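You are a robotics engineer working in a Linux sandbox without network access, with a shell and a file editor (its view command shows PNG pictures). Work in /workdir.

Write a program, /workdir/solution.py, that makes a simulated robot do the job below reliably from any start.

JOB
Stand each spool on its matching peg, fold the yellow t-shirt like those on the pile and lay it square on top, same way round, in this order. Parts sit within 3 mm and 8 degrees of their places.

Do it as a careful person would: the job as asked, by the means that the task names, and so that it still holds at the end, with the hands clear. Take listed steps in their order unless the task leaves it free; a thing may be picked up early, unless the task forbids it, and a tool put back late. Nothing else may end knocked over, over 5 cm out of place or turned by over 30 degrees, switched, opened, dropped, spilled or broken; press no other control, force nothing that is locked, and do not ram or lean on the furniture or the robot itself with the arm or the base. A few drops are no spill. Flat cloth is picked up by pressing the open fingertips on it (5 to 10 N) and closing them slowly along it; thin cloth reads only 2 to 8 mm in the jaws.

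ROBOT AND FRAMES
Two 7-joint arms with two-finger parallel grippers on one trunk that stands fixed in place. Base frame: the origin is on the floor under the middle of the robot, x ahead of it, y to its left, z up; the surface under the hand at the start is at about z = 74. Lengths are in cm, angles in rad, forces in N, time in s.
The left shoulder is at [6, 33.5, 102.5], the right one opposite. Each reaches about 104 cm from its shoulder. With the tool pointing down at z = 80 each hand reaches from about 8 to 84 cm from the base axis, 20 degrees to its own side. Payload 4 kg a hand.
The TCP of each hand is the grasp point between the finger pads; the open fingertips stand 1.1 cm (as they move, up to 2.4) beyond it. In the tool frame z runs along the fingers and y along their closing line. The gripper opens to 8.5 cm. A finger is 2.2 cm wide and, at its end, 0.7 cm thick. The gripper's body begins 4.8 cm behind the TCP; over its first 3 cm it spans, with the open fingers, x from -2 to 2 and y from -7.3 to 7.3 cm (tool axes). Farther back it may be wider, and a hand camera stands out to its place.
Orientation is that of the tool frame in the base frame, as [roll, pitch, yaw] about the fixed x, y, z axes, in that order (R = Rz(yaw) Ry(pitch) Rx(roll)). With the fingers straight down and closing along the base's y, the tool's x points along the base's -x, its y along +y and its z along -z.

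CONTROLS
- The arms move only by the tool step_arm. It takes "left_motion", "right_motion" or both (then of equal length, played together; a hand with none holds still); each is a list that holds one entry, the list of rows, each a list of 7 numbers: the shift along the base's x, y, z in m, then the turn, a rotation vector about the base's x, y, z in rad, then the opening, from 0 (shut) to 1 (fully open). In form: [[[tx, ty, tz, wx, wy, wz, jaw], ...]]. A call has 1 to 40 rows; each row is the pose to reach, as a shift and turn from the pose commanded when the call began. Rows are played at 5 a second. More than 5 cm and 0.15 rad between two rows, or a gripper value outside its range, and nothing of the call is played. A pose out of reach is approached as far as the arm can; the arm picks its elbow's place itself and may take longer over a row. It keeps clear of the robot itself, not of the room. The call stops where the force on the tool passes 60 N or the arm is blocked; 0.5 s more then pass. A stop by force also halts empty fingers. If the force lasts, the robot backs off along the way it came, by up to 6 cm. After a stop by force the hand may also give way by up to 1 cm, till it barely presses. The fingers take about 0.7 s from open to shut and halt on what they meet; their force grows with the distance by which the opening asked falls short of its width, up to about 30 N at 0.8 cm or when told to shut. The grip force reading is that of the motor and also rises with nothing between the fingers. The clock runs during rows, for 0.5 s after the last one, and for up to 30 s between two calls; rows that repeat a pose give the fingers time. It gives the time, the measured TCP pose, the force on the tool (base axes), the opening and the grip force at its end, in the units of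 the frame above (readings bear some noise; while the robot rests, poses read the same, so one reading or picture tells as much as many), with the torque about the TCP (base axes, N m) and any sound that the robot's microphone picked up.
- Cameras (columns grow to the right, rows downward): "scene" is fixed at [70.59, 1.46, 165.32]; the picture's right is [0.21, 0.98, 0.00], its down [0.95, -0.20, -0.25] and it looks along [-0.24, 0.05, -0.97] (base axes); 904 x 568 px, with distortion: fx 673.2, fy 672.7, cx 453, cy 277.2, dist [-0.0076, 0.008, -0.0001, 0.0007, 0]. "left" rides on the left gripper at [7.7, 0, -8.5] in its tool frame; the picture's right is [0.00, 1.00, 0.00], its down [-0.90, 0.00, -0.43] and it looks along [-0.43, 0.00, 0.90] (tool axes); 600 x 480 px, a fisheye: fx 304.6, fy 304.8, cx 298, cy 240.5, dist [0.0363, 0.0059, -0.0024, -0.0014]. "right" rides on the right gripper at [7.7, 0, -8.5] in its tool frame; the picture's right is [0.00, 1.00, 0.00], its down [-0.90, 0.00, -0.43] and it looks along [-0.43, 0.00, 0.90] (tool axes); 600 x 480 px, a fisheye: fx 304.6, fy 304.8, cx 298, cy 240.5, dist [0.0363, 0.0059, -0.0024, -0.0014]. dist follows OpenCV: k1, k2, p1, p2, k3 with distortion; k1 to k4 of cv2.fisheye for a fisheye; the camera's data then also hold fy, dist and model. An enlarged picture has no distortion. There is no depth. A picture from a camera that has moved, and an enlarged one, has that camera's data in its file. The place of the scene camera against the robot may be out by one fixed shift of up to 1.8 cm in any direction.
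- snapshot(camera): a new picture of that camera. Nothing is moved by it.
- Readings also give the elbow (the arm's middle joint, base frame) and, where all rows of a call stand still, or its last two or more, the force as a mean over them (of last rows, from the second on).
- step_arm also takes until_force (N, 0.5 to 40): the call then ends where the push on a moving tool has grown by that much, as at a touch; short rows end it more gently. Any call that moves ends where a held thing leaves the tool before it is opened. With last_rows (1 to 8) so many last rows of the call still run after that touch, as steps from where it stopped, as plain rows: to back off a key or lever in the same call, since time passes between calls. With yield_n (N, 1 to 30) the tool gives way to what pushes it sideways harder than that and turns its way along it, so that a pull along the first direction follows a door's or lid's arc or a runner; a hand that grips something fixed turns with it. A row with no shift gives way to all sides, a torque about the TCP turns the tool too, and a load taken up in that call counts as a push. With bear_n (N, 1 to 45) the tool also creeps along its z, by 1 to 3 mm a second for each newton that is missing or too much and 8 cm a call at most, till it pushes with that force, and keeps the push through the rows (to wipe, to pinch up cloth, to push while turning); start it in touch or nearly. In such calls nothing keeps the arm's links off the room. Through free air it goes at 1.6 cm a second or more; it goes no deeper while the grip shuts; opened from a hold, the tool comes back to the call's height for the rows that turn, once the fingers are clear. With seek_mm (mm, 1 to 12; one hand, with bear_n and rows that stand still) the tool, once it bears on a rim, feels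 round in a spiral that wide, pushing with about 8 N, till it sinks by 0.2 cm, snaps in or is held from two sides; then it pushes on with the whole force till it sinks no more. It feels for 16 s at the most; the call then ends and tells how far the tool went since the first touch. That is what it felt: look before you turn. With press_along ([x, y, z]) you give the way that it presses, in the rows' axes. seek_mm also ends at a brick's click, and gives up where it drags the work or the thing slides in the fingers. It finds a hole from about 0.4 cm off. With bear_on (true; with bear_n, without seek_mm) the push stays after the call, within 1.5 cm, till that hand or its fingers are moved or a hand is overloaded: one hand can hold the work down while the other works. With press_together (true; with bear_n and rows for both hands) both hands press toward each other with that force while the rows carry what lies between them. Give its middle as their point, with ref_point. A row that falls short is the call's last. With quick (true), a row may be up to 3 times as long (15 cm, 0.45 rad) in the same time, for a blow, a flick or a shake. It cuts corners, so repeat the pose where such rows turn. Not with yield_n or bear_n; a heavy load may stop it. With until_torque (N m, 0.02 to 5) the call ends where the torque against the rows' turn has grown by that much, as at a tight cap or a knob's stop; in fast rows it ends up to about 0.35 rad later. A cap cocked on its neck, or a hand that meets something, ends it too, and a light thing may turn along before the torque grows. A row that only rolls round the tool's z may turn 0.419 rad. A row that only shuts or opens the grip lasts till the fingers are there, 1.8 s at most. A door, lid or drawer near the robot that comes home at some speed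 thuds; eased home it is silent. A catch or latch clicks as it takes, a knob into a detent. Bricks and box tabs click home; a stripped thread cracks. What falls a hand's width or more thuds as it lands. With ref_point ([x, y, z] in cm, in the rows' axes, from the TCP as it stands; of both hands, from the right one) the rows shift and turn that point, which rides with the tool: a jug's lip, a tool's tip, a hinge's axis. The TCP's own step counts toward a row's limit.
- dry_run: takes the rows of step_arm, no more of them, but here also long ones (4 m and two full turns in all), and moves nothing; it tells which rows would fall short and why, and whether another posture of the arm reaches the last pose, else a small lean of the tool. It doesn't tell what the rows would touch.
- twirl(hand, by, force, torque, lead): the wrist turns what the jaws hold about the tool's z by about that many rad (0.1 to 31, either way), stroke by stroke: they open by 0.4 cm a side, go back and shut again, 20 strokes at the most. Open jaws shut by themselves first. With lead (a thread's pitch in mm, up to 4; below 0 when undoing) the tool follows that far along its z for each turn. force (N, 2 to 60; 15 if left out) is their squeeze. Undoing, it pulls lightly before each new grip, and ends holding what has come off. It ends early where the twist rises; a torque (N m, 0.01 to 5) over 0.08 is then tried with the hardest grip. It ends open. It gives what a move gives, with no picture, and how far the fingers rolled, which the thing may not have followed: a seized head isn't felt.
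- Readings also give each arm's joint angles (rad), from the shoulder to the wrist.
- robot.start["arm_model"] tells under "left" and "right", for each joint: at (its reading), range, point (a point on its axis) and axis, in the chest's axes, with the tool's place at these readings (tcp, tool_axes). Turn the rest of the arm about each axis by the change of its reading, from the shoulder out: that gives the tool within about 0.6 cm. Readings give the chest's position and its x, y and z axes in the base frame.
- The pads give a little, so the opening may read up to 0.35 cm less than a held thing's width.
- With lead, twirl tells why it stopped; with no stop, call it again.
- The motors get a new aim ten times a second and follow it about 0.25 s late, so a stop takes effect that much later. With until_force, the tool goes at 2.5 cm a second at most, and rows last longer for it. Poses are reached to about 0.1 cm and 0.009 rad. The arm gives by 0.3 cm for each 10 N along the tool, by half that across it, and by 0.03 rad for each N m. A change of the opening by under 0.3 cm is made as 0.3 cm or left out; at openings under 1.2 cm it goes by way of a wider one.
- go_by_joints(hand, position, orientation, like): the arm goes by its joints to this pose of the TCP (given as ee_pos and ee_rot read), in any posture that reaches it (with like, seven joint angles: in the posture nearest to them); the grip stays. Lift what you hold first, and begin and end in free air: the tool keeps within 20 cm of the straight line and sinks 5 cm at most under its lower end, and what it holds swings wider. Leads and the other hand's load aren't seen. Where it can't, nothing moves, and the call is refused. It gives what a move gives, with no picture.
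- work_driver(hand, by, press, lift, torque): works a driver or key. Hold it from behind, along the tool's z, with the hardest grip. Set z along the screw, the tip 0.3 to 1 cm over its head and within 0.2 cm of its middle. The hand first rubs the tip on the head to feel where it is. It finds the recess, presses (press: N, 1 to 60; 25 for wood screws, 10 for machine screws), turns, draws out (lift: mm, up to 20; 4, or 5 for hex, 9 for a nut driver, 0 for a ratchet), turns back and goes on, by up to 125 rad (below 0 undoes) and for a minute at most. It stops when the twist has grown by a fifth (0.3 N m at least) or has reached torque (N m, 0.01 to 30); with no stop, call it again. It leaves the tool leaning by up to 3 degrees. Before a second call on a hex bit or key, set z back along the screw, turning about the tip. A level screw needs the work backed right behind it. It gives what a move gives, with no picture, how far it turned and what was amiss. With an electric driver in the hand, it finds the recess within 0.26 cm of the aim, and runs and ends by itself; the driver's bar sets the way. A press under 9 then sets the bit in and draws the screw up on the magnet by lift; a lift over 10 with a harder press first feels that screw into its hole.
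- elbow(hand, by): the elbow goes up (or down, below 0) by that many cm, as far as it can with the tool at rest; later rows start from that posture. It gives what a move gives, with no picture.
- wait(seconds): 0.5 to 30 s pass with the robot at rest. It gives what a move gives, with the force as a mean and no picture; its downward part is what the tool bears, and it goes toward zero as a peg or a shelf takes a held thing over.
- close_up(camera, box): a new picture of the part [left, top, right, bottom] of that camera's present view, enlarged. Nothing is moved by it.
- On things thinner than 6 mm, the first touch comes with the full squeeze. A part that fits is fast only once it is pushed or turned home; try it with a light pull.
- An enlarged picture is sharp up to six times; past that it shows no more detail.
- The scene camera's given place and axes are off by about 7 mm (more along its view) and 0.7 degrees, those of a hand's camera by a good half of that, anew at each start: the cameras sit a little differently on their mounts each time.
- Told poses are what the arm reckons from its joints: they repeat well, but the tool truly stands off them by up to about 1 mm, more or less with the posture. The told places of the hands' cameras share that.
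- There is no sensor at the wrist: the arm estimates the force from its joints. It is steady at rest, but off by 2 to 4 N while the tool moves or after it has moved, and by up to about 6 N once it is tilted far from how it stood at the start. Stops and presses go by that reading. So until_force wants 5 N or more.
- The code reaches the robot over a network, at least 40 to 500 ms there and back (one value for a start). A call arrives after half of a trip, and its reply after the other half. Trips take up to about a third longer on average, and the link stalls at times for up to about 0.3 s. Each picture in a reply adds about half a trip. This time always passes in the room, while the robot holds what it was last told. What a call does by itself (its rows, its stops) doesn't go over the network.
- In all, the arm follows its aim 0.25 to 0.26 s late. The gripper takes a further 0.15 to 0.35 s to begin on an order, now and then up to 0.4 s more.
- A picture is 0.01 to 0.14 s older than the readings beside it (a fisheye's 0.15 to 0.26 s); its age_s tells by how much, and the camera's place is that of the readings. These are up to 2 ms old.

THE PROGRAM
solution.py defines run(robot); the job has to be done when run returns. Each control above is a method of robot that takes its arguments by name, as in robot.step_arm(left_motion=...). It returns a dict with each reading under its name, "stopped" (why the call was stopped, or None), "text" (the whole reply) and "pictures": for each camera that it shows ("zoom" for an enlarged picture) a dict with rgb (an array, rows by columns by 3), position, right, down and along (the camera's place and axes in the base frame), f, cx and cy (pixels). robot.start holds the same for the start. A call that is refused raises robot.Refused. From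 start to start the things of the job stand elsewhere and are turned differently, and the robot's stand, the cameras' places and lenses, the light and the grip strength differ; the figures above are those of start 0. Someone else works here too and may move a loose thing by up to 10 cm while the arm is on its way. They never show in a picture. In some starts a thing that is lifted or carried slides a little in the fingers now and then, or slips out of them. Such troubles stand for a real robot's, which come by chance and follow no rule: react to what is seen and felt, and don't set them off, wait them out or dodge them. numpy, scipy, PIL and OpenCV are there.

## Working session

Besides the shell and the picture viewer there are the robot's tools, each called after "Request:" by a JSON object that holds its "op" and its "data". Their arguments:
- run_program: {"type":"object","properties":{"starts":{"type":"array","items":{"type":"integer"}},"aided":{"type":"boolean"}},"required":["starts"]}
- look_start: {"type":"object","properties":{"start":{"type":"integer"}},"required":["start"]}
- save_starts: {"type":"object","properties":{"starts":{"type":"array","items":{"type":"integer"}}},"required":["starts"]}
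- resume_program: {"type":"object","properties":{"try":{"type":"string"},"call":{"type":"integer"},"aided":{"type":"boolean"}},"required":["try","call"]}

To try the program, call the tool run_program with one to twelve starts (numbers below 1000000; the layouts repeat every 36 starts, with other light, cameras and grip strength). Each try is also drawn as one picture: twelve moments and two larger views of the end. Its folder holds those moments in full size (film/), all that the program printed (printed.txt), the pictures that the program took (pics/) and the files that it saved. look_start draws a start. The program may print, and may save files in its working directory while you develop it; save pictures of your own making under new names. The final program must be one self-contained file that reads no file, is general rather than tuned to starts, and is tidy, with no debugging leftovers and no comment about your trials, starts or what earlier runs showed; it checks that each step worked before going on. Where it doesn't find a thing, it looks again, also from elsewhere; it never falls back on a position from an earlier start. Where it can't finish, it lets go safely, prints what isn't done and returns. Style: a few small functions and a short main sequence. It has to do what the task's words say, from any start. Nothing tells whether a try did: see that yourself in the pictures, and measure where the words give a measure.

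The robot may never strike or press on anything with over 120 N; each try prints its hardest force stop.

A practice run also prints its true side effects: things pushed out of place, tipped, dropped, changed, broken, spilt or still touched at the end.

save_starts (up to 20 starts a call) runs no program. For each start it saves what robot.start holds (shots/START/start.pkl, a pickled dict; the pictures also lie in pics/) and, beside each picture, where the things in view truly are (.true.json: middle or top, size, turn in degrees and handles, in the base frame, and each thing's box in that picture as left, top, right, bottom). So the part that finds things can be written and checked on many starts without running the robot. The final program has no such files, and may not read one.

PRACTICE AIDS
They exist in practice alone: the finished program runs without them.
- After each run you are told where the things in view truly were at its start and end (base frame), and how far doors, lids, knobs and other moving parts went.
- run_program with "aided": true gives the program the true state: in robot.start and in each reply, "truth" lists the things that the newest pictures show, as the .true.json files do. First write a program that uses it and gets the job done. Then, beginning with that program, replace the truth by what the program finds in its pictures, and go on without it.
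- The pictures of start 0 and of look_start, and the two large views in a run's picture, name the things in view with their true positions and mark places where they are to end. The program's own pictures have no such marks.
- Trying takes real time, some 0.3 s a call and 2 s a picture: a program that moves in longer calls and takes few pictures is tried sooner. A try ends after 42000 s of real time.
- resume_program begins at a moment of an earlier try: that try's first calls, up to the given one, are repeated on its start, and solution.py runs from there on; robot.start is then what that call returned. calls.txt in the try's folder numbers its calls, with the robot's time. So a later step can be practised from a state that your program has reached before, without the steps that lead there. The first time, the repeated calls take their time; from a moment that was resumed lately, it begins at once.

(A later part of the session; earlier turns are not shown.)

View /workdir/dev/o.jpg

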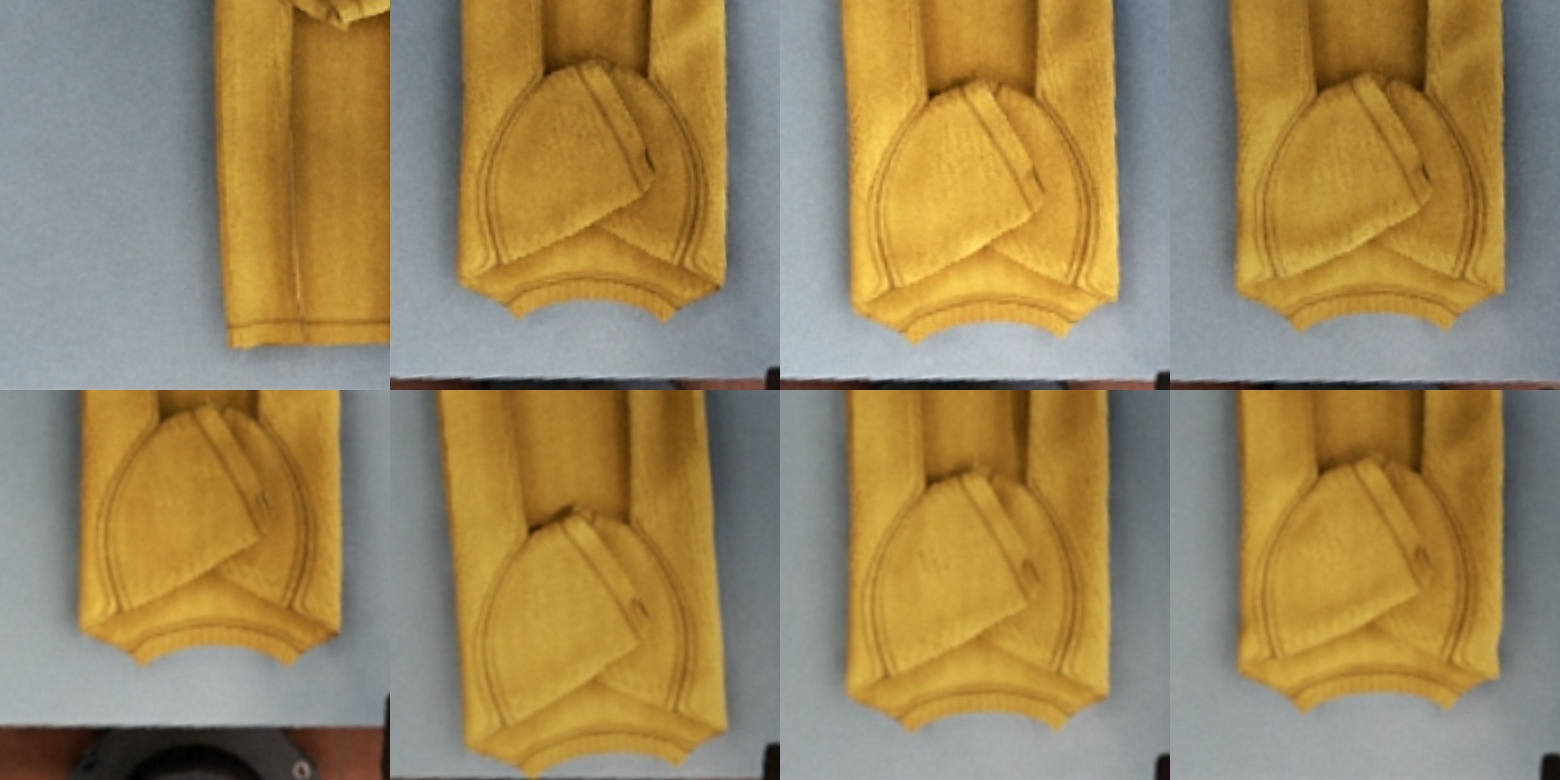

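```bash
cd /workdir && ls && ls src dev && wc -l src/*.py && cat src/e_cloth.py
```

```text
data
dev
pics
runs
shots
solution.py
src
start0
dev:
base.py
cam.py
cat.py
data.py
e.py
fin.py
fx.sh
keep.sh
last.sh
layouts.pkl
log.sh
mk.sh
mock.py
mounts.pkl
o.jpg
o1.jpg
o2.jpg
py
res.sh
seq.py
sheet.py
sheet_left0.jpg
sheet_left1.jpg
sheet_left2.jpg
sheet_right0.jpg
sheet_right1.jpg
sheet_right2.jpg
sheet_scene0.jpg
sheet_scene1.jpg
sheet_scene2.jpg
shots.py
src_v1
strip.py
sub.py
sum.sh
sv.py
sx.sh
t1.py
t10.py
t11.py
t12.py
t13.py
t14.py
t15.py
t16.py
t17.py
t18.py
t19.py
t2.py
t20.py
t21.py
t22.py
t3.py
t4.py
t5.py
t6.py
t7.py
t8.py
t9.py
wx.sh
x.py
x_common.py
x_fold.py
x_full.py
x_shots.py
x_side.py
x_stack.py

src:
a_motion.py
b_vision.py
c_spools.py
d_cloth_vision.py
e_cloth.py
f_main.py
z_debug.py
  206 src/a_motion.py
  108 src/b_vision.py
  363 src/c_spools.py
  127 src/d_cloth_vision.py
  254 src/e_cloth.py
   34 src/f_main.py
   62 src/z_debug.py
 1154 total


# ---------------------------------------------------------------- folding

PINCH = TABLE - 0.17    # where open fingertips press on flat cloth hard enough to gather it
CLEAR = 86.0


def holds_cloth(arms, hands):
    return all(0.135 < arms.width(hand) < 1.3 for hand in hands)


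def draw_back(arms):
    """Takes the hands up and apart, the one that reaches farther first, and the left one out of the way."""
    for hand in sorted(HANDS, key=lambda hand: -arms.aim[hand][0]):
        here = arms.aim[hand]
        arms.go({hand: [slanted(hand, moved(here, by, z=z)) for by, z in (((0, 0), 83), ((-3, 14 * SIDE[hand]), 90))]})
    arms.travel({"left": parked("left")}, 92)


def press(arms, poses):
    if not arms.travel({hand: moved(p, up=5) for hand, p in poses.items()}, CLEAR):
        raise Failure("the hands can't get to the shirt")
    arms.go({hand: [moved(p, up=1.5), moved(p, up=0.6), p, p] for hand, p in poses.items()}, step=3, pressing=True)


def pinch(arms, grips, inward):
    """Presses open fingertips on cloth and closes them; the finger on the inward side stands still."""
    press(arms, grips)
    paths = {}
    for hand, p in grips.items():
        shares = [*np.linspace(0, 1 - 1.2 / p[WIDTH], 9)[1:], 1, 1]
        paths[hand] = [moved(p, inward * share * (p[WIDTH] - 0.4) / 2, 0.15 * share, width=(1 - share) * p[WIDTH])
                       for share in shares]
    arms.play(paths, pressing=True)
    DEBUG("pinch", [arms.width(h) for h in grips], [arms.push(h) for h in grips], [arms.aim[h][LEAN] for h in grips])
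    return holds_cloth(arms, grips)


def scoop(arms, grips, inward, length, width):
    """Slides the lower fingers of tilted hands under an edge of cloth while the upper ones close on top."""
    def closing(p, share):
        sin, cos, half = abs(np.sin(p[TILT])), np.cos(p[TILT]), (1 - share) * width / 2
        short = shortening(2 * half)
        by = (share - 1) * length + half * cos + short * sin
        return touching(moved(p, by * inward, half * sin - short * cos + 0.1 * (share == 1), width=2 * half))

    press(arms, {hand: closing(p, 0) for hand, p in grips.items()})
    shares = [*np.linspace(0.1, 0.8, 8), 1, 1]
    arms.play({hand: [closing(p, share) for share in shares] for hand, p in grips.items()}, pressing=True)
    DEBUG("scoop", [arms.width(h) for h in grips], [arms.push(h) for h in grips], [arms.aim[h][LEAN] for h in grips], [arms.aim[h][TILT] for h in grips])
    return holds_cloth(arms, grips)


def release(arms, hands, onward, width):
    """Opens the jaws and strokes them off the cloth."""
    rise = {hand: width / 2 * abs(np.sin(arms.aim[hand][TILT])) for hand in hands}
    arms.play({hand: [moved(arms.aim[hand], up=rise[hand], width=width)] for hand in hands})
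    arms.go({hand: [slanted(hand, moved(arms.aim[hand], share * onward, up)) for share, up in ((1, 0), (1.1, 5))]
             for hand in hands}, step=1.5)


def swing(arms, ways, trial):
    """Carries pinched cloth through poses, unless a hand loses it within the first few: then it is laid back."""
    if arms.go({hand: poses[:trial] for hand, poses in ways.items()}, step=3) and holds_cloth(arms, ways):
        arms.go({hand: poses[trial:] for hand, poses in ways.items()}, step=3)
        return True
    DEBUG("SWING LOST", [arms.width(h) for h in ways], arms.reading["stopped"])
    arms.go({hand: poses[trial - 2::-1] for hand, poses in ways.items()}, step=3)
    return False


def fold_side(arms, shirt, side, misses):
    """Pinches the hem and the sleeve of one side and swings them over the fold line."""
    inward, width = -side * heading(shirt.angle + np.pi / 2), 4.4
    grips, ways, lean = {}, {}, 0.0
    sleeve = "right", 10.3, 19.6, FOLD + 0.3 * (1 + side), 1.65 - 0.25 * side, 0.3
    for hand, along, across, fold, rest, usual in (sleeve, ("left", -17, 11.9, FOLD, 1.3, 0.5)):
        radius, arc = across + 0.2 - fold, np.linspace(0, np.pi, 13)
        slack = 1 - 0.1 * np.abs(np.sin(2 * arc))
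        spots = [across + width / 2, *(fold + radius * slack * np.cos(arc)), fold - radius - 5]
        heights = [PINCH - 0.08 * misses, *(TABLE + 0.4 + (rest - 0.4) * arc / np.pi + (radius - 0.3) * slack * np.sin(arc)), 80]
        poses = [pose(shirt.at(along, side * spot), z, shirt.angle + np.pi * SIDE[hand], 0, 0.04 * side, 0)
                 for spot, z in zip(spots, heights)]
        lean = least_angle(hand, poses + [moved(poses[0], up=5)], "lean", max(lean, usual), 0.85)
        poses = [touching(moved(p, lean=lean)) for p in poses]
        grips[hand], ways[hand] = moved(poses[0], width=width), poses[2:-1]
    if pinch(arms, grips, inward) and swing(arms, ways, 3):
        release(arms, HANDS, 5 * inward, 2)
    else:
        release(arms, HANDS, -4 * inward, width)
    draw_back(arms)


def steer_shirt(arms, shirt, goal, thickness):
    """Presses on both halves of the shirt, slides it to a goal and turns it there."""
    def on(centre, angle):
        return {hand: touching(slanted(hand, pose(Place(centre, angle).at(along), z, angle + yaw, width=0), 0.35))
                for hand, along, z, yaw in (("left", -10.5, TABLE + 0.1, 1.5 * np.pi),
                                            ("right", 10.5, TABLE + thickness, -0.5 * np.pi))}

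    press(arms, on(*shirt))
    way = [on(centre, shirt.angle) for centre in np.linspace(shirt.centre, goal.centre, 4)[1:]]
    beyond = goal.angle + 0.035 * (goal.angle - shirt.angle)    # turning back straightens the trailing ends
    angles = np.linspace(shirt.angle, beyond, 2 + int(abs(beyond - shirt.angle) / 0.11))[1:]
    way += [on(goal.centre, angle) for angle in (*angles, beyond, goal.angle)]
    arms.go({hand: [poses[hand] for poses in way] for hand in HANDS}, step=2.5, pressing=True)
    reached = Place((arms.aim["left"][:2] + arms.aim["right"][:2]) / 2, arms.aim["right"][YAW] + np.pi / 2)
    DEBUG("steered", reached.centre, np.degrees(reached.angle), [arms.push(h) for h in HANDS])
    draw_back(arms)
    return reached


def fold_collar(arms, shirt, misses):
    """Takes the shoulders, draws the shirt toward the robot and rolls them over onto the hem.

    The hands keep so low that the sleeves have no room to fall open.
    """
    def holds(hand, place, along, up, tilt):
        side = SIDE[hand]
        spot = place.at(along, 7.15 * side - 0.15)
        return pose(spot, TABLE + up, place.angle + 1.5 * np.pi * side, -0.35, tilt * side, 0)

    def ways(place, *stations):
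        return {hand: [slanted(hand, holds(hand, place, *station)) for station in stations] for hand in HANDS}

    top = Place(shirt.at(19.1), shirt.angle + np.pi)
    onward = heading(top.angle)
    grips = {hand: holds(hand, top, 4 + 0.3 * misses, -0.15 - 0.06 * misses, 0.5) for hand in HANDS}
    first_half = ways(top, (2, 1.2, 0.5), (-1.5, 2.5, 0.5), (-9, 3, 0.5), (-15.5, 4, 0.5),
                      (-13, 7.5, 0.4), (-8, 10, 0.3), (0, 11, 0.1), (4, 11.2, 0))
    if scoop(arms, grips, onward, 4.9, 5.5) and swing(arms, first_half, 2):
        along, across = hem_shift(arms, Place(top.at(20.3), top.angle))
        DEBUG("hem", along, across, [arms.width(h) for h in HANDS]); truths(top)
        top = Place(top.at(1.6 * along), top.angle + across / 18)
        arms.go(ways(top, (8, 11.2, 0), (12.2, 10.8, 0), (16.2, 7, 0), (18.6, 2.6, 0)), step=3)
        release(arms, HANDS, 5 * onward, 2.5)
        shirt = Place(top.at(11.5), top.angle)
    else:
        release(arms, HANDS, -5 * onward, 3.5)
    draw_back(arms)
    return shirt


def fold_shirt(arms, near, room):
    """Folds the sides in, turns the shirt round and folds it in half; room is how far left it may reach."""
    folds, shirt = see_shirt(arms, Place(near, 0.0))
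    folds, shirt = see_shirt(arms, shirt)
    middle = np.array([shirt.centre[0], min(room - 23.5, -5)])
    tries = [0, 0, 0]
    for _ in range(14):
        if folds == 1 and shirt.centre[1] < middle[1] - 3 and shirt.centre[1] < -17.5:
            shirt = steer_shirt(arms, shirt, Place(middle, 0.0), 0.25)
        elif folds == 2 and off_by(shirt, Place(middle, -np.pi)) > 3:
            shirt = steer_shirt(arms, shirt, Place(middle, -np.pi), 0.45)
        elif folds == 2:
            shirt = fold_collar(arms, shirt, tries[2])
            tries[2] += 1
        else:
            fold_side(arms, shirt, (1, -1)[folds], tries[folds])
            tries[folds] += 1
        folds, shirt = see_shirt(arms, shirt)
        if folds == 3:
            return see_packet(arms, shirt.centre)
        if tries[folds] > 3:
            break
    raise Failure("the shirt isn't folded")


# ---------------------------------------------------------------- laying the shirt on the pile

GAP = 8.5               # room for the hand between the pile and the shirt that waits beyond its collar
SCOOP_TILT = 0.55


def slide_packet(arms, places, z):
    """Presses the open right hand on the folded shirt and slides it from the first place through the others."""
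    twist = easy_yaw("right", places[-1].centre) - places[-1].angle
    poses = [pose(place.at(-2.5), z, place.angle + twist) for place in places]
    lean = least_angle("right", poses + [moved(poses[-1], up=5)], "lean", 0.45, 0.85)
    poses = [touching(moved(p, up=1.25 * (1 - np.cos(lean)), lean=lean)) for p in poses]
    press(arms, {"right": poses[0]})
    arms.go({"right": poses[1:]}, step=3, pressing=True)
    DEBUG("slid", lean, arms.push("right"))
    arms.go({"right": [moved(arms.aim["right"], up=6)]})


def stage_packet(arms, packet, pile):
    """Slides the folded shirt round the pile until it lies in line with it, beyond its collar."""
    for _ in range(5):
        goal = Place(pile.at(FOLDED_LENGTH + GAP), pile.angle)
        if off_by(packet, goal) < 2:
            return packet, pile
        detour = [Place(pile.at(FOLDED_LENGTH + 3, 20), pile.angle)] if goal.within(packet.centre)[1] > 20 else []
        slide_packet(arms, [packet, *detour, goal], TABLE - 0.2)
        pile = see_pile(arms, pile.centre)
        packet = see_packet(arms, goal.centre)
    raise Failure("the folded shirt can't be brought to the pile")


def take_packet(arms, packet):
    """Takes the folded shirt by the middle of its folded edge."""
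    grip = pose(packet.at(2.9 - FOLDED_LENGTH / 2), TABLE + 0.05, packet.angle - np.pi / 2, 0, SCOOP_TILT, 0)
    outward = -0.35 * np.cos(bearing(grip[:2] - SHOULDER["right"][:2]) - grip[YAW])
    grip = slanted("right", moved(grip, lean=least_angle("right", [moved(grip, up=1)], "lean", 0, outward)))
    return scoop(arms, {"right": grip}, heading(packet.angle), 3.7, 6)


def draw_onto(arms, pile):
    """Draws the held shirt up over the pile's collar onto the pile; a last push back straightens its folded edge.

    The hand keeps its lean, as a change would swing the collar aside.
    """
    lean = arms.aim["right"][LEAN]
    way = [(19.5, 5, SCOOP_TILT), (15.7, 9, SCOOP_TILT), (9.5, 12.5, SCOOP_TILT), (3, 14, SCOOP_TILT),
           (-0.9, 14.5, SCOOP_TILT), (-4.7, 11, SCOOP_TILT), (-7.1, 7.5, 0.5), (-7.8, 5.4, 0.5), (-6.2, 5.2, 0.5)]
    poses = [pose(pile.at(along), TABLE + up, pile.angle - np.pi / 2, lean, tilt, 0) for along, up, tilt in way]
    arms.go({"right": [slanted("right", p) for p in poses]}, step=2.3)
    DEBUG("drawn", arms.width("right"), arms.push("right"))


def withdraw(arms, back):
    here = moved(arms.aim["right"], up=0.5, width=2.5)
    arms.play({"right": [here]})
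    away = [moved(here, 4 * back, 0.3), moved(here, 4.5 * back, 6, tilt=0.3)]
    arms.go({"right": [slanted("right", p) for p in away]}, step=2)


def smooth(arms, packet):
    """Sets the fingers on both flanks of the ridge that carrying leaves along the shirt, and spreads them a little."""
    for along in (-4.5, 1.5):
        p = pose(packet.at(along), PILE_TOP + 1.6, packet.angle - np.pi)
        p = touching(moved(p, lean=least_angle("right", [moved(p, up=1)], "lean", 0.1, 0.8)))
        spread = [moved(p, up=-shortening(width), width=width) for width in np.linspace(6.5, OPEN, 4)]
        press(arms, {"right": spread[0]})
        arms.play({"right": spread[1:] + spread[-1:]}, pressing=True)
        DEBUG("spread", arms.push("right"), p[LEAN], p[TILT])
        arms.go({"right": [slanted("right", moved(arms.aim["right"], up=5))]})


def stack_shirt(arms, packet, pile):
    for _ in range(3):
        packet, pile = stage_packet(arms, packet, pile)
        if take_packet(arms, packet):
            draw_onto(arms, pile)
            withdraw(arms, -heading(pile.angle))
            smooth(arms, pile)
            break
        withdraw(arms, np.zeros(2))
        packet = see_packet(arms, packet.centre)
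    packet = see_folded(arms, pile.centre, PILE_TOP + 2, YELLOW, PACKET, showing=0.85)
    DEBUG("FINAL", pile.within(packet.centre), np.degrees(packet.angle - pile.angle))
    if off_by(packet, pile) > 2.5:
        raise Failure("the shirt isn't square on the pile")
```

```bash
cd /workdir && cat src/a_motion.py src/f_main.py src/z_debug.py dev/x_full.py dev/x_shots.py dev/mk.sh dev/keep.sh dev/res.sh
```

```text
"""Stand the spools on their pegs, fold the yellow t-shirt and lay it on the pile.

Lengths are in cm, angles in rad, all in the base frame.
"""
from collections import namedtuple

import cv2
import numpy as np
from scipy.optimize import least_squares, linear_sum_assignment
from scipy.spatial.transform import Rotation

TABLE = 74.0
HANDS = ("left", "right")
SIDE = {"left": 1, "right": -1}
SHOULDER = {hand: np.array([6.0, 33.5 * side, 102.5]) for hand, side in SIDE.items()}
WRIST_REACH = 28.0, 71.8    # shoulder to wrist, with the elbow short of its limits
HOME_JOINTS = [-0.2, 0.35, -0.4, 1.55, 0.15, 1.3, -0.3]
WRIST_TO_TIP = 33.4
TCP_TO_TIP = 2.35           # with the fingers nearly shut
OPEN = 8.5

# A hand pose is [x, y, z, yaw, lean, tilt, opening]; x, y, z lie between the fingertips.
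# At yaw 0 the camera is on the robot's side of the hand and the jaws close along y.
# Lean swings the fingers toward the camera's side, tilt swings them along the closing line.
YAW, LEAN, TILT, WIDTH = 3, 4, 5, 6


class Failure(Exception):
    """A step can't be finished."""


# ---------------------------------------------------------------- motion

def pose(point, z, yaw, lean=0.0, tilt=0.0, width=OPEN):
    return np.array([point[0], point[1], z, yaw, lean, tilt, width], float)


def moved(p, by=(0.0, 0.0), up=0.0, **new):
    """A copy of a pose, shifted, and with any of z, yaw, lean, tilt and width replaced."""
    q = np.array(p, float)
    q[:3] += [by[0], by[1], up]
    for name, value in new.items():
        q[{"z": 2, "yaw": YAW, "lean": LEAN, "tilt": TILT, "width": WIDTH}[name]] = value
    return q


def heading(angle):
    return np.array([np.cos(angle), np.sin(angle)])


def bearing(vector):
    return np.arctan2(vector[1], vector[0])


def nearest(angle, to, period=2 * np.pi):
    """The angle, give or take whole periods, that lies nearest to another."""
    return (angle - to + period / 2) % period - period / 2 + to


def easy_yaw(hand, point):
    """The yaw at which the wrist is in the middle of its range."""
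    return bearing(point[:2] - SHOULDER[hand][:2]) + np.pi * SIDE[hand]


def rotation(p):
    return Rotation.from_euler("ZYX", [p[YAW] + np.pi, -p[LEAN], np.pi - p[TILT]])


def tcp(p):
    return p[:3] - TCP_TO_TIP * rotation(p).apply([0, 0, 1])


def wrist(p):
    return p[:3] - WRIST_TO_TIP * rotation(p).apply([0, 0, 1])


def reachable(hand, poses):
    return all(WRIST_REACH[0] < np.linalg.norm(wrist(p) - SHOULDER[hand]) < WRIST_REACH[1] for p in poses)


def least_angle(hand, poses, name, first, last):
    """The lean or tilt nearest to first, on the way to last, at which all poses are in reach."""
    for angle in np.linspace(first, last, 25):
        if reachable(hand, [moved(p, **{name: angle}) for p in poses]):
            break
    return angle


def slanted(hand, p, usual=0.0):
    """A pose with the fingers swung away from the shoulder, as nearly by the usual angle as is in reach."""
    away = heading(bearing(p[:2] - SHOULDER[hand][:2]) - p[YAW])
    swings = usual + np.array(sorted(np.arange(-40, 41) * 0.02, key=abs))
    options = [moved(p, lean=p[LEAN] - swing * away[0], tilt=p[TILT] + swing * away[1]) for swing in swings]
    return next((option for option in options if reachable(hand, [option])), options[0])


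def touching(p):
    """A pose raised so that the lowest corner of the fingertips, not their middle, is at its height."""
    return moved(p, up=0.9 * abs(np.sin(p[LEAN])) + 0.7 * abs(np.sin(p[TILT])))


def shortening(width):
    """How much less far the fingers reach when they are open."""
    return 5.615 - np.sqrt(5.715 ** 2 - (width / 2 - 0.5) ** 2)


def parked(hand):
    return pose((46, 29 * SIDE[hand]), 102, np.pi * SIDE[hand])


class Arms:
    """Moves the hands through poses and keeps track of where they were told to be."""

    def __init__(self, robot):
        self.robot = robot
        self.reading = robot.start
        self.mount = {hand: np.zeros(6) for hand in HANDS}
        self.aim = {}
        for hand in HANDS:
            gripping = self.reading[f"{hand}_grasp_force"] > 2
            self.aim[hand] = self.measured(hand, 0.0 if gripping else self.width(hand))

    def width(self, hand):
        return self.reading[f"{hand}_gripper_width"]

    def push(self, hand):
        return self.reading[f"{hand}_force"][2]

    def measured(self, hand, width=0.0):
        turn = Rotation.from_euler("xyz", self.reading[f"{hand}_ee_rot"])
        yaw, pitch, roll = turn.as_euler("ZYX")
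        tip = self.reading[f"{hand}_ee_pos"] + TCP_TO_TIP * turn.apply([0, 0, 1])
        yaw = nearest(yaw + np.pi, easy_yaw(hand, tip))
        return pose(tip, tip[2], yaw, -pitch, (-roll) % (2 * np.pi) - np.pi, width)

    def play(self, paths, pressing=False, **options):
        """Plays one pose a row; tells whether the hands came to the last ones."""
        count = max(len(path) for path in paths.values())
        paths = {hand: path + path[-1:] * (count - len(path)) for hand, path in paths.items()}
        for first in range(0, count, 40):
            parts = {hand: path[first:first + 40] for hand, path in paths.items()}
            rows = {f"{hand}_motion": [[self.row(hand, p) for p in part]] for hand, part in parts.items()}
            self.reading = self.robot.step_arm(**rows, **options)
            arrived = [self.settle(hand, part[-1], pressing) for hand, part in parts.items()]
            if not all(arrived):
                return False
        return True

    def row(self, hand, p):
        shift = (tcp(p) - tcp(self.aim[hand])) / 100
        turn = (rotation(p) * rotation(self.aim[hand]).inv()).as_rotvec()
        return [float(value) for value in (*shift, *turn, np.clip(p[WIDTH] / OPEN, 0, 1))]

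    def settle(self, hand, goal, pressing):
        actual = self.measured(hand, goal[WIDTH])
        miss = np.linalg.norm(actual[:3] - goal[:3]) + 10 * np.linalg.norm(actual[3:6] - goal[3:6])
        stopped = bool(self.reading["stopped"])
        self.aim[hand] = actual if stopped or miss > (1.5 if pressing else 0.35) else goal
        return not stopped and miss < 1.5

    def go(self, ways, step=4.0, **options):
        """Moves the hands together, in straight lines through their lists of poses."""
        paths = {hand: [self.aim[hand]] for hand in ways}
        for goals in zip(*ways.values()):
            gaps = [goal - path[-1] for goal, path in zip(goals, paths.values())]
            shift = max(np.linalg.norm(gap[:3]) for gap in gaps)
            turn = max(np.hypot(abs(gap[YAW]) + abs(gap[TILT]), gap[LEAN]) for gap in gaps)
            count = int(np.ceil(max(1, shift / step, turn / 0.135)))
            for gap, path in zip(gaps, paths.values()):
                path += [path[-1] + gap * (k + 1) / count for k in range(count)]
        return self.play({hand: path[1:] for hand, path in paths.items()}, **options)

    def travel(self, goals, height):
        """Rises to a safe height, crosses over and comes to rest at the goals."""
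        for _ in range(3):
            ways = {}
            for hand, goal in goals.items():
                self.mend_posture(hand)
                raised = [moved(p, z=max(p[2], height)) for p in (self.aim[hand], goal)]
                ways[hand] = [slanted(hand, p) for p in np.linspace(*raised, 5)] + [goal]
            if self.go(ways):
                return True
            if self.reading["stopped"]:
                height += 3
        return False

    def mend_posture(self, hand):
        """Rights a wrist that has flipped over, or an elbow that has drifted toward a wall or the other arm."""
        aside = heading(bearing(wrist(self.aim[hand]) - SHOULDER[hand]) + np.pi / 2)
        if abs(self.reading[f"{hand}_joint angles"][4]) > 2.1:
            self.go({hand: [slanted(hand, moved(self.aim[hand], z=98))]})
            self.home(hand)
        elif abs((self.reading[f"{hand}_elbow"] - SHOULDER[hand])[:2] @ aside) > 11:
            self.reading = self.robot.elbow(hand=hand, by=30)

    def home(self, hand):
        """Parks an arm in the posture that leaves its wrist room to turn both ways."""
        goal = parked(hand)
        self.reading = self.robot.go_by_joints(hand=hand, position=tcp(goal).tolist(), like=HOME_JOINTS,
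                                               orientation=rotation(goal).as_euler("xyz").tolist())
        self.aim[hand] = self.measured(hand, OPEN)

    def look(self, hand, where=None):
        if where is not None:
            self.travel({hand: where}, 90)
        return View(self.robot.snapshot(camera=hand)["pictures"][hand], self.mount[hand])


# ---------------------------------------------------------------- the job

SHIRT_AREA = np.array([68.0, -20.0])


def clear_hands(arms):
    """Lets go of anything held where it is, and parks both arms."""
    for hand in HANDS:
        arms.play({hand: [moved(arms.aim[hand], width=max(arms.aim[hand][WIDTH], 4.6))]})
        arms.travel({hand: parked(hand)}, 92)


def do_job(arms):
    for hand in HANDS:
        arms.home(hand)
    calibrate(arms, "right", SPOOL_AREA - (4, 12))
    arms.travel({"right": parked("right")}, 92)
    pegs = stand_spools(arms, calibrate(arms, "left", SPOOL_AREA))
    DEBUG("SPOOLS DONE", arms.reading["clock"], arms.mount["left"] * 100, arms.mount["right"] * 100)
    arms.travel({"left": parked("left")}, 92)
    packet = fold_shirt(arms, SHIRT_AREA, pegs[:, 1].min() - 2.6)
    stack_shirt(arms, packet, see_pile(arms, SHIRT_AREA - (4, 36)))


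def run(robot):
    arms = Arms(robot)
    try:
        do_job(arms)
        print("Done: the spools are on their pegs and the folded shirt is on the pile.")
    except (Failure, robot.Refused) as reason:
        print(f"Not finished: {reason}.")
    clear_hands(arms)


import time as _time, builtins as _b
_LOG = open('log.txt', 'w')
_print = lambda *a, **k: _b.print(*a, file=_LOG, flush=True)
VERBOSE = False
_play = Arms.play
def _logged(self, paths, pressing=False, **options):
    t = _time.time()
    ok = _play(self, paths, pressing, **options)
    if options.get('until_force') and not VERBOSE: return ok
    if VERBOSE or not ok: _print("  [%5.1f] n%d %.0fs %s %s" % (self.reading["clock"], max(map(len, paths.values())), _time.time() - t, "" if ok else "NOT-ARRIVED", ""),
          *["| %s %s e%s F%.1f w%.2f g%.0f" % (h[0], np.round(p[-1], 2).tolist(), np.round(self.measured(h)[:3] - p[-1][:3], 2).tolist(), self.push(h), self.width(h), self.reading[h + "_grasp_force"]) for h, p in paths.items()], flush=True)
    if not ok: _print("   TEXT", " | ".join(l for l in self.reading["text"].split("\n") if not l.startswith(("left", "right", "chest", "clock")))[:250])
    return ok
Arms.play = _logged
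def truth(arms):
    return {t["name"]: t for t in arms.reading.get("truth", [])}
def shirt_truth(arms, c=None, turn=0.0):
    t = truth(arms).get("yellow t-shirt")
    if not t: return _print("shirt not in view")
    f = lambda p: np.round(p, 1).tolist()
    if c is not None:
        f = lambda p: np.round([(np.array(p[:2]) - c) @ heading(turn), (np.array(p[:2]) - c) @ heading(turn + np.pi / 2), p[2]], 1).tolist()
    _print("  SHIRT c", f(t["centre"]), "top", t["top_z"], "open", t["lies_open"], "neck", f(t["neck"]), "corners", [f(p) for p in t["own_corners"]], flush=True)
def pile_truth(arms):
    _print("  PILE", [(n.split()[1], t["centre"][:2], t.get("yaw_deg", t.get("turn"))) for n, t in truth(arms).items() if n.startswith("folded")], flush=True)

def DEBUG(*a):
    _print(*[np.round(x, 2).tolist() if isinstance(x, (float, np.ndarray, np.floating)) else [float(round(v, 2)) for v in x] if isinstance(x, list) and x and isinstance(x[0], (float, np.floating)) else x for x in a], flush=True)

THINGS, NOW = {}, {}
def spy(robot):
    trace(robot)
    import json
    snapshot = robot.snapshot
    def wrapped(**k):
        r = snapshot(**k)
        NOW.clear(); NOW.update({t["name"]: t for t in r.get("truth", [])})
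        for n, t in NOW.items(): THINGS.setdefault(n, t)
        json.dump(THINGS, open("things.json", "w"))
        return r
    robot.snapshot = wrapped

def truths(place):
    t = NOW.get("yellow t-shirt")
    if t:
        f = lambda p: np.round([*place.within(np.array(p[:2])), p[2] - 74], 1).tolist()
        _print("   T c", f(t["centre"]), "top", t["top_z"], "neck", f(t["neck"]), "corners", *[f(p) for p in t["own_corners"]], flush=True)

_TRACE = open('trace.txt', 'w')
def trace(robot):
    def wrap(name):
        call = getattr(robot, name)
        def wrapped(**k):
            r = call(**k)
            _b.print(name, r["clock"], *["%s tcp %s el %s q %s" % (h[0], np.round(r[h + "_ee_pos"]).astype(int).tolist(), np.round(r[h + "_elbow"]).astype(int).tolist(), np.round(r[h + "_joint angles"], 1).tolist()) for h in HANDS], file=_TRACE, flush=True)
            notes = [l for l in r["text"].split("\n") if any(w in l for w in ("leant", "out of reach", "itself", "blocked", "thud", "sound"))]
            if notes and name != "elbow": _print("   NOTE", r["clock"], name, " | ".join(notes)[:400])
            return r
        setattr(robot, name, wrapped)
    for name in ("step_arm", "elbow", "go_by_joints"): wrap(name)

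SHOTS = []
def shot(arms, box=(130, 0, 470, 280)):
    im = arms.robot.snapshot(camera="right")["pictures"]["right"]["rgb"][box[1]:box[3], box[0]:box[2], ::-1]
    SHOTS.append(cv2.resize(im, (340, 280))); cv2.imwrite("shots.jpg", np.hstack(SHOTS))
_see = see_folded
def see_folded(arms, near, z, colour, edge, showing=0.5):
    place = _see(arms, near, z, colour, edge, showing)
    if colour is YELLOW:
        v = View(LASTPIC[0], arms.mount["right"])
        steps = np.arange(-130, 130) / 10
        ref = PILE[0] if z > 79 else place
        im = np.ascontiguousarray(np.uint8(v.colours(ref.at(-steps[:, None, None], -steps[:, None]), z))[..., ::-1])
        if z > 79: cv2.rectangle(im, (40, 31), (220, 229), (255, 0, 0), 1)
        SHOTS.append(im); cv2.imwrite("shots.jpg", np.hstack(SHOTS))
    return place
LASTPIC, PILE = [None], [None]
_look = Arms.look
def look(self, *a):
    v = _look(self, *a); LASTPIC[0] = v.picture; return v
Arms.look = look
_smooth = smooth
def smooth(arms, pile):
    PILE[0] = pile
    packet = see_folded(arms, pile.centre, PILE_TOP + 2, YELLOW, PACKET)
    DEBUG("LANDED", pile.within(packet.centre), np.degrees(packet.angle - pile.angle))
    _smooth(arms, pile)
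_run = run
def run(robot):
    spy(robot); _run(robot)

SHOTS = []
def shot(arms, hands=HANDS, box=(130, 200, 470, 480)):
    for h in hands:
        im = arms.robot.snapshot(camera=h)["pictures"][h]["rgb"][box[1]:box[3], box[0]:box[2], ::-1]
        SHOTS.append(cv2.resize(im, (340, 280)))
    ims = SHOTS + [SHOTS[0] * 0] * (-len(SHOTS) % 4)
    cv2.imwrite("shots.jpg", np.vstack([np.hstack(ims[i:i + 4]) for i in range(0, len(ims), 4)]))

def oblique(arms, packet, up=0):
    arms.travel({"right": slanted("right", pose(packet.centre + (0, -7), 84 + up, -4.71, -0.5))}, 90)
    shot(arms, ["right"], (130, 60, 470, 340))

#!/bin/bash
cd /workdir; cat src/[a-y]_*.py src/z_debug.py dev/x.py > solution.py; python3 -c "import ast;ast.parse(open('solution.py').read())"
#!/bin/bash
# keep.sh NNN : copy the pictures of a run to data/
cd /workdir; mkdir -p data; for r in runs/$1_*; do d=data/$(basename $r); mkdir -p $d; cp $r/pics/* $r/*.json $r/*.txt $r/shots.jpg $d/ 2>/dev/null; done; date
#!/bin/bash
cd /workdir; r=$(ls -d runs/* | tail -1); n=$(basename $r); dev/keep.sh ${n%%_*}; cp $r/shots.jpg data/$n/; cp $r/shots.jpg dev/o.jpg; echo $n; grep -v "^   T c \[[^]]*\] top.*XX" $r/log.txt | tr -d , | cut -c1-200 | ${1:-cat}
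```

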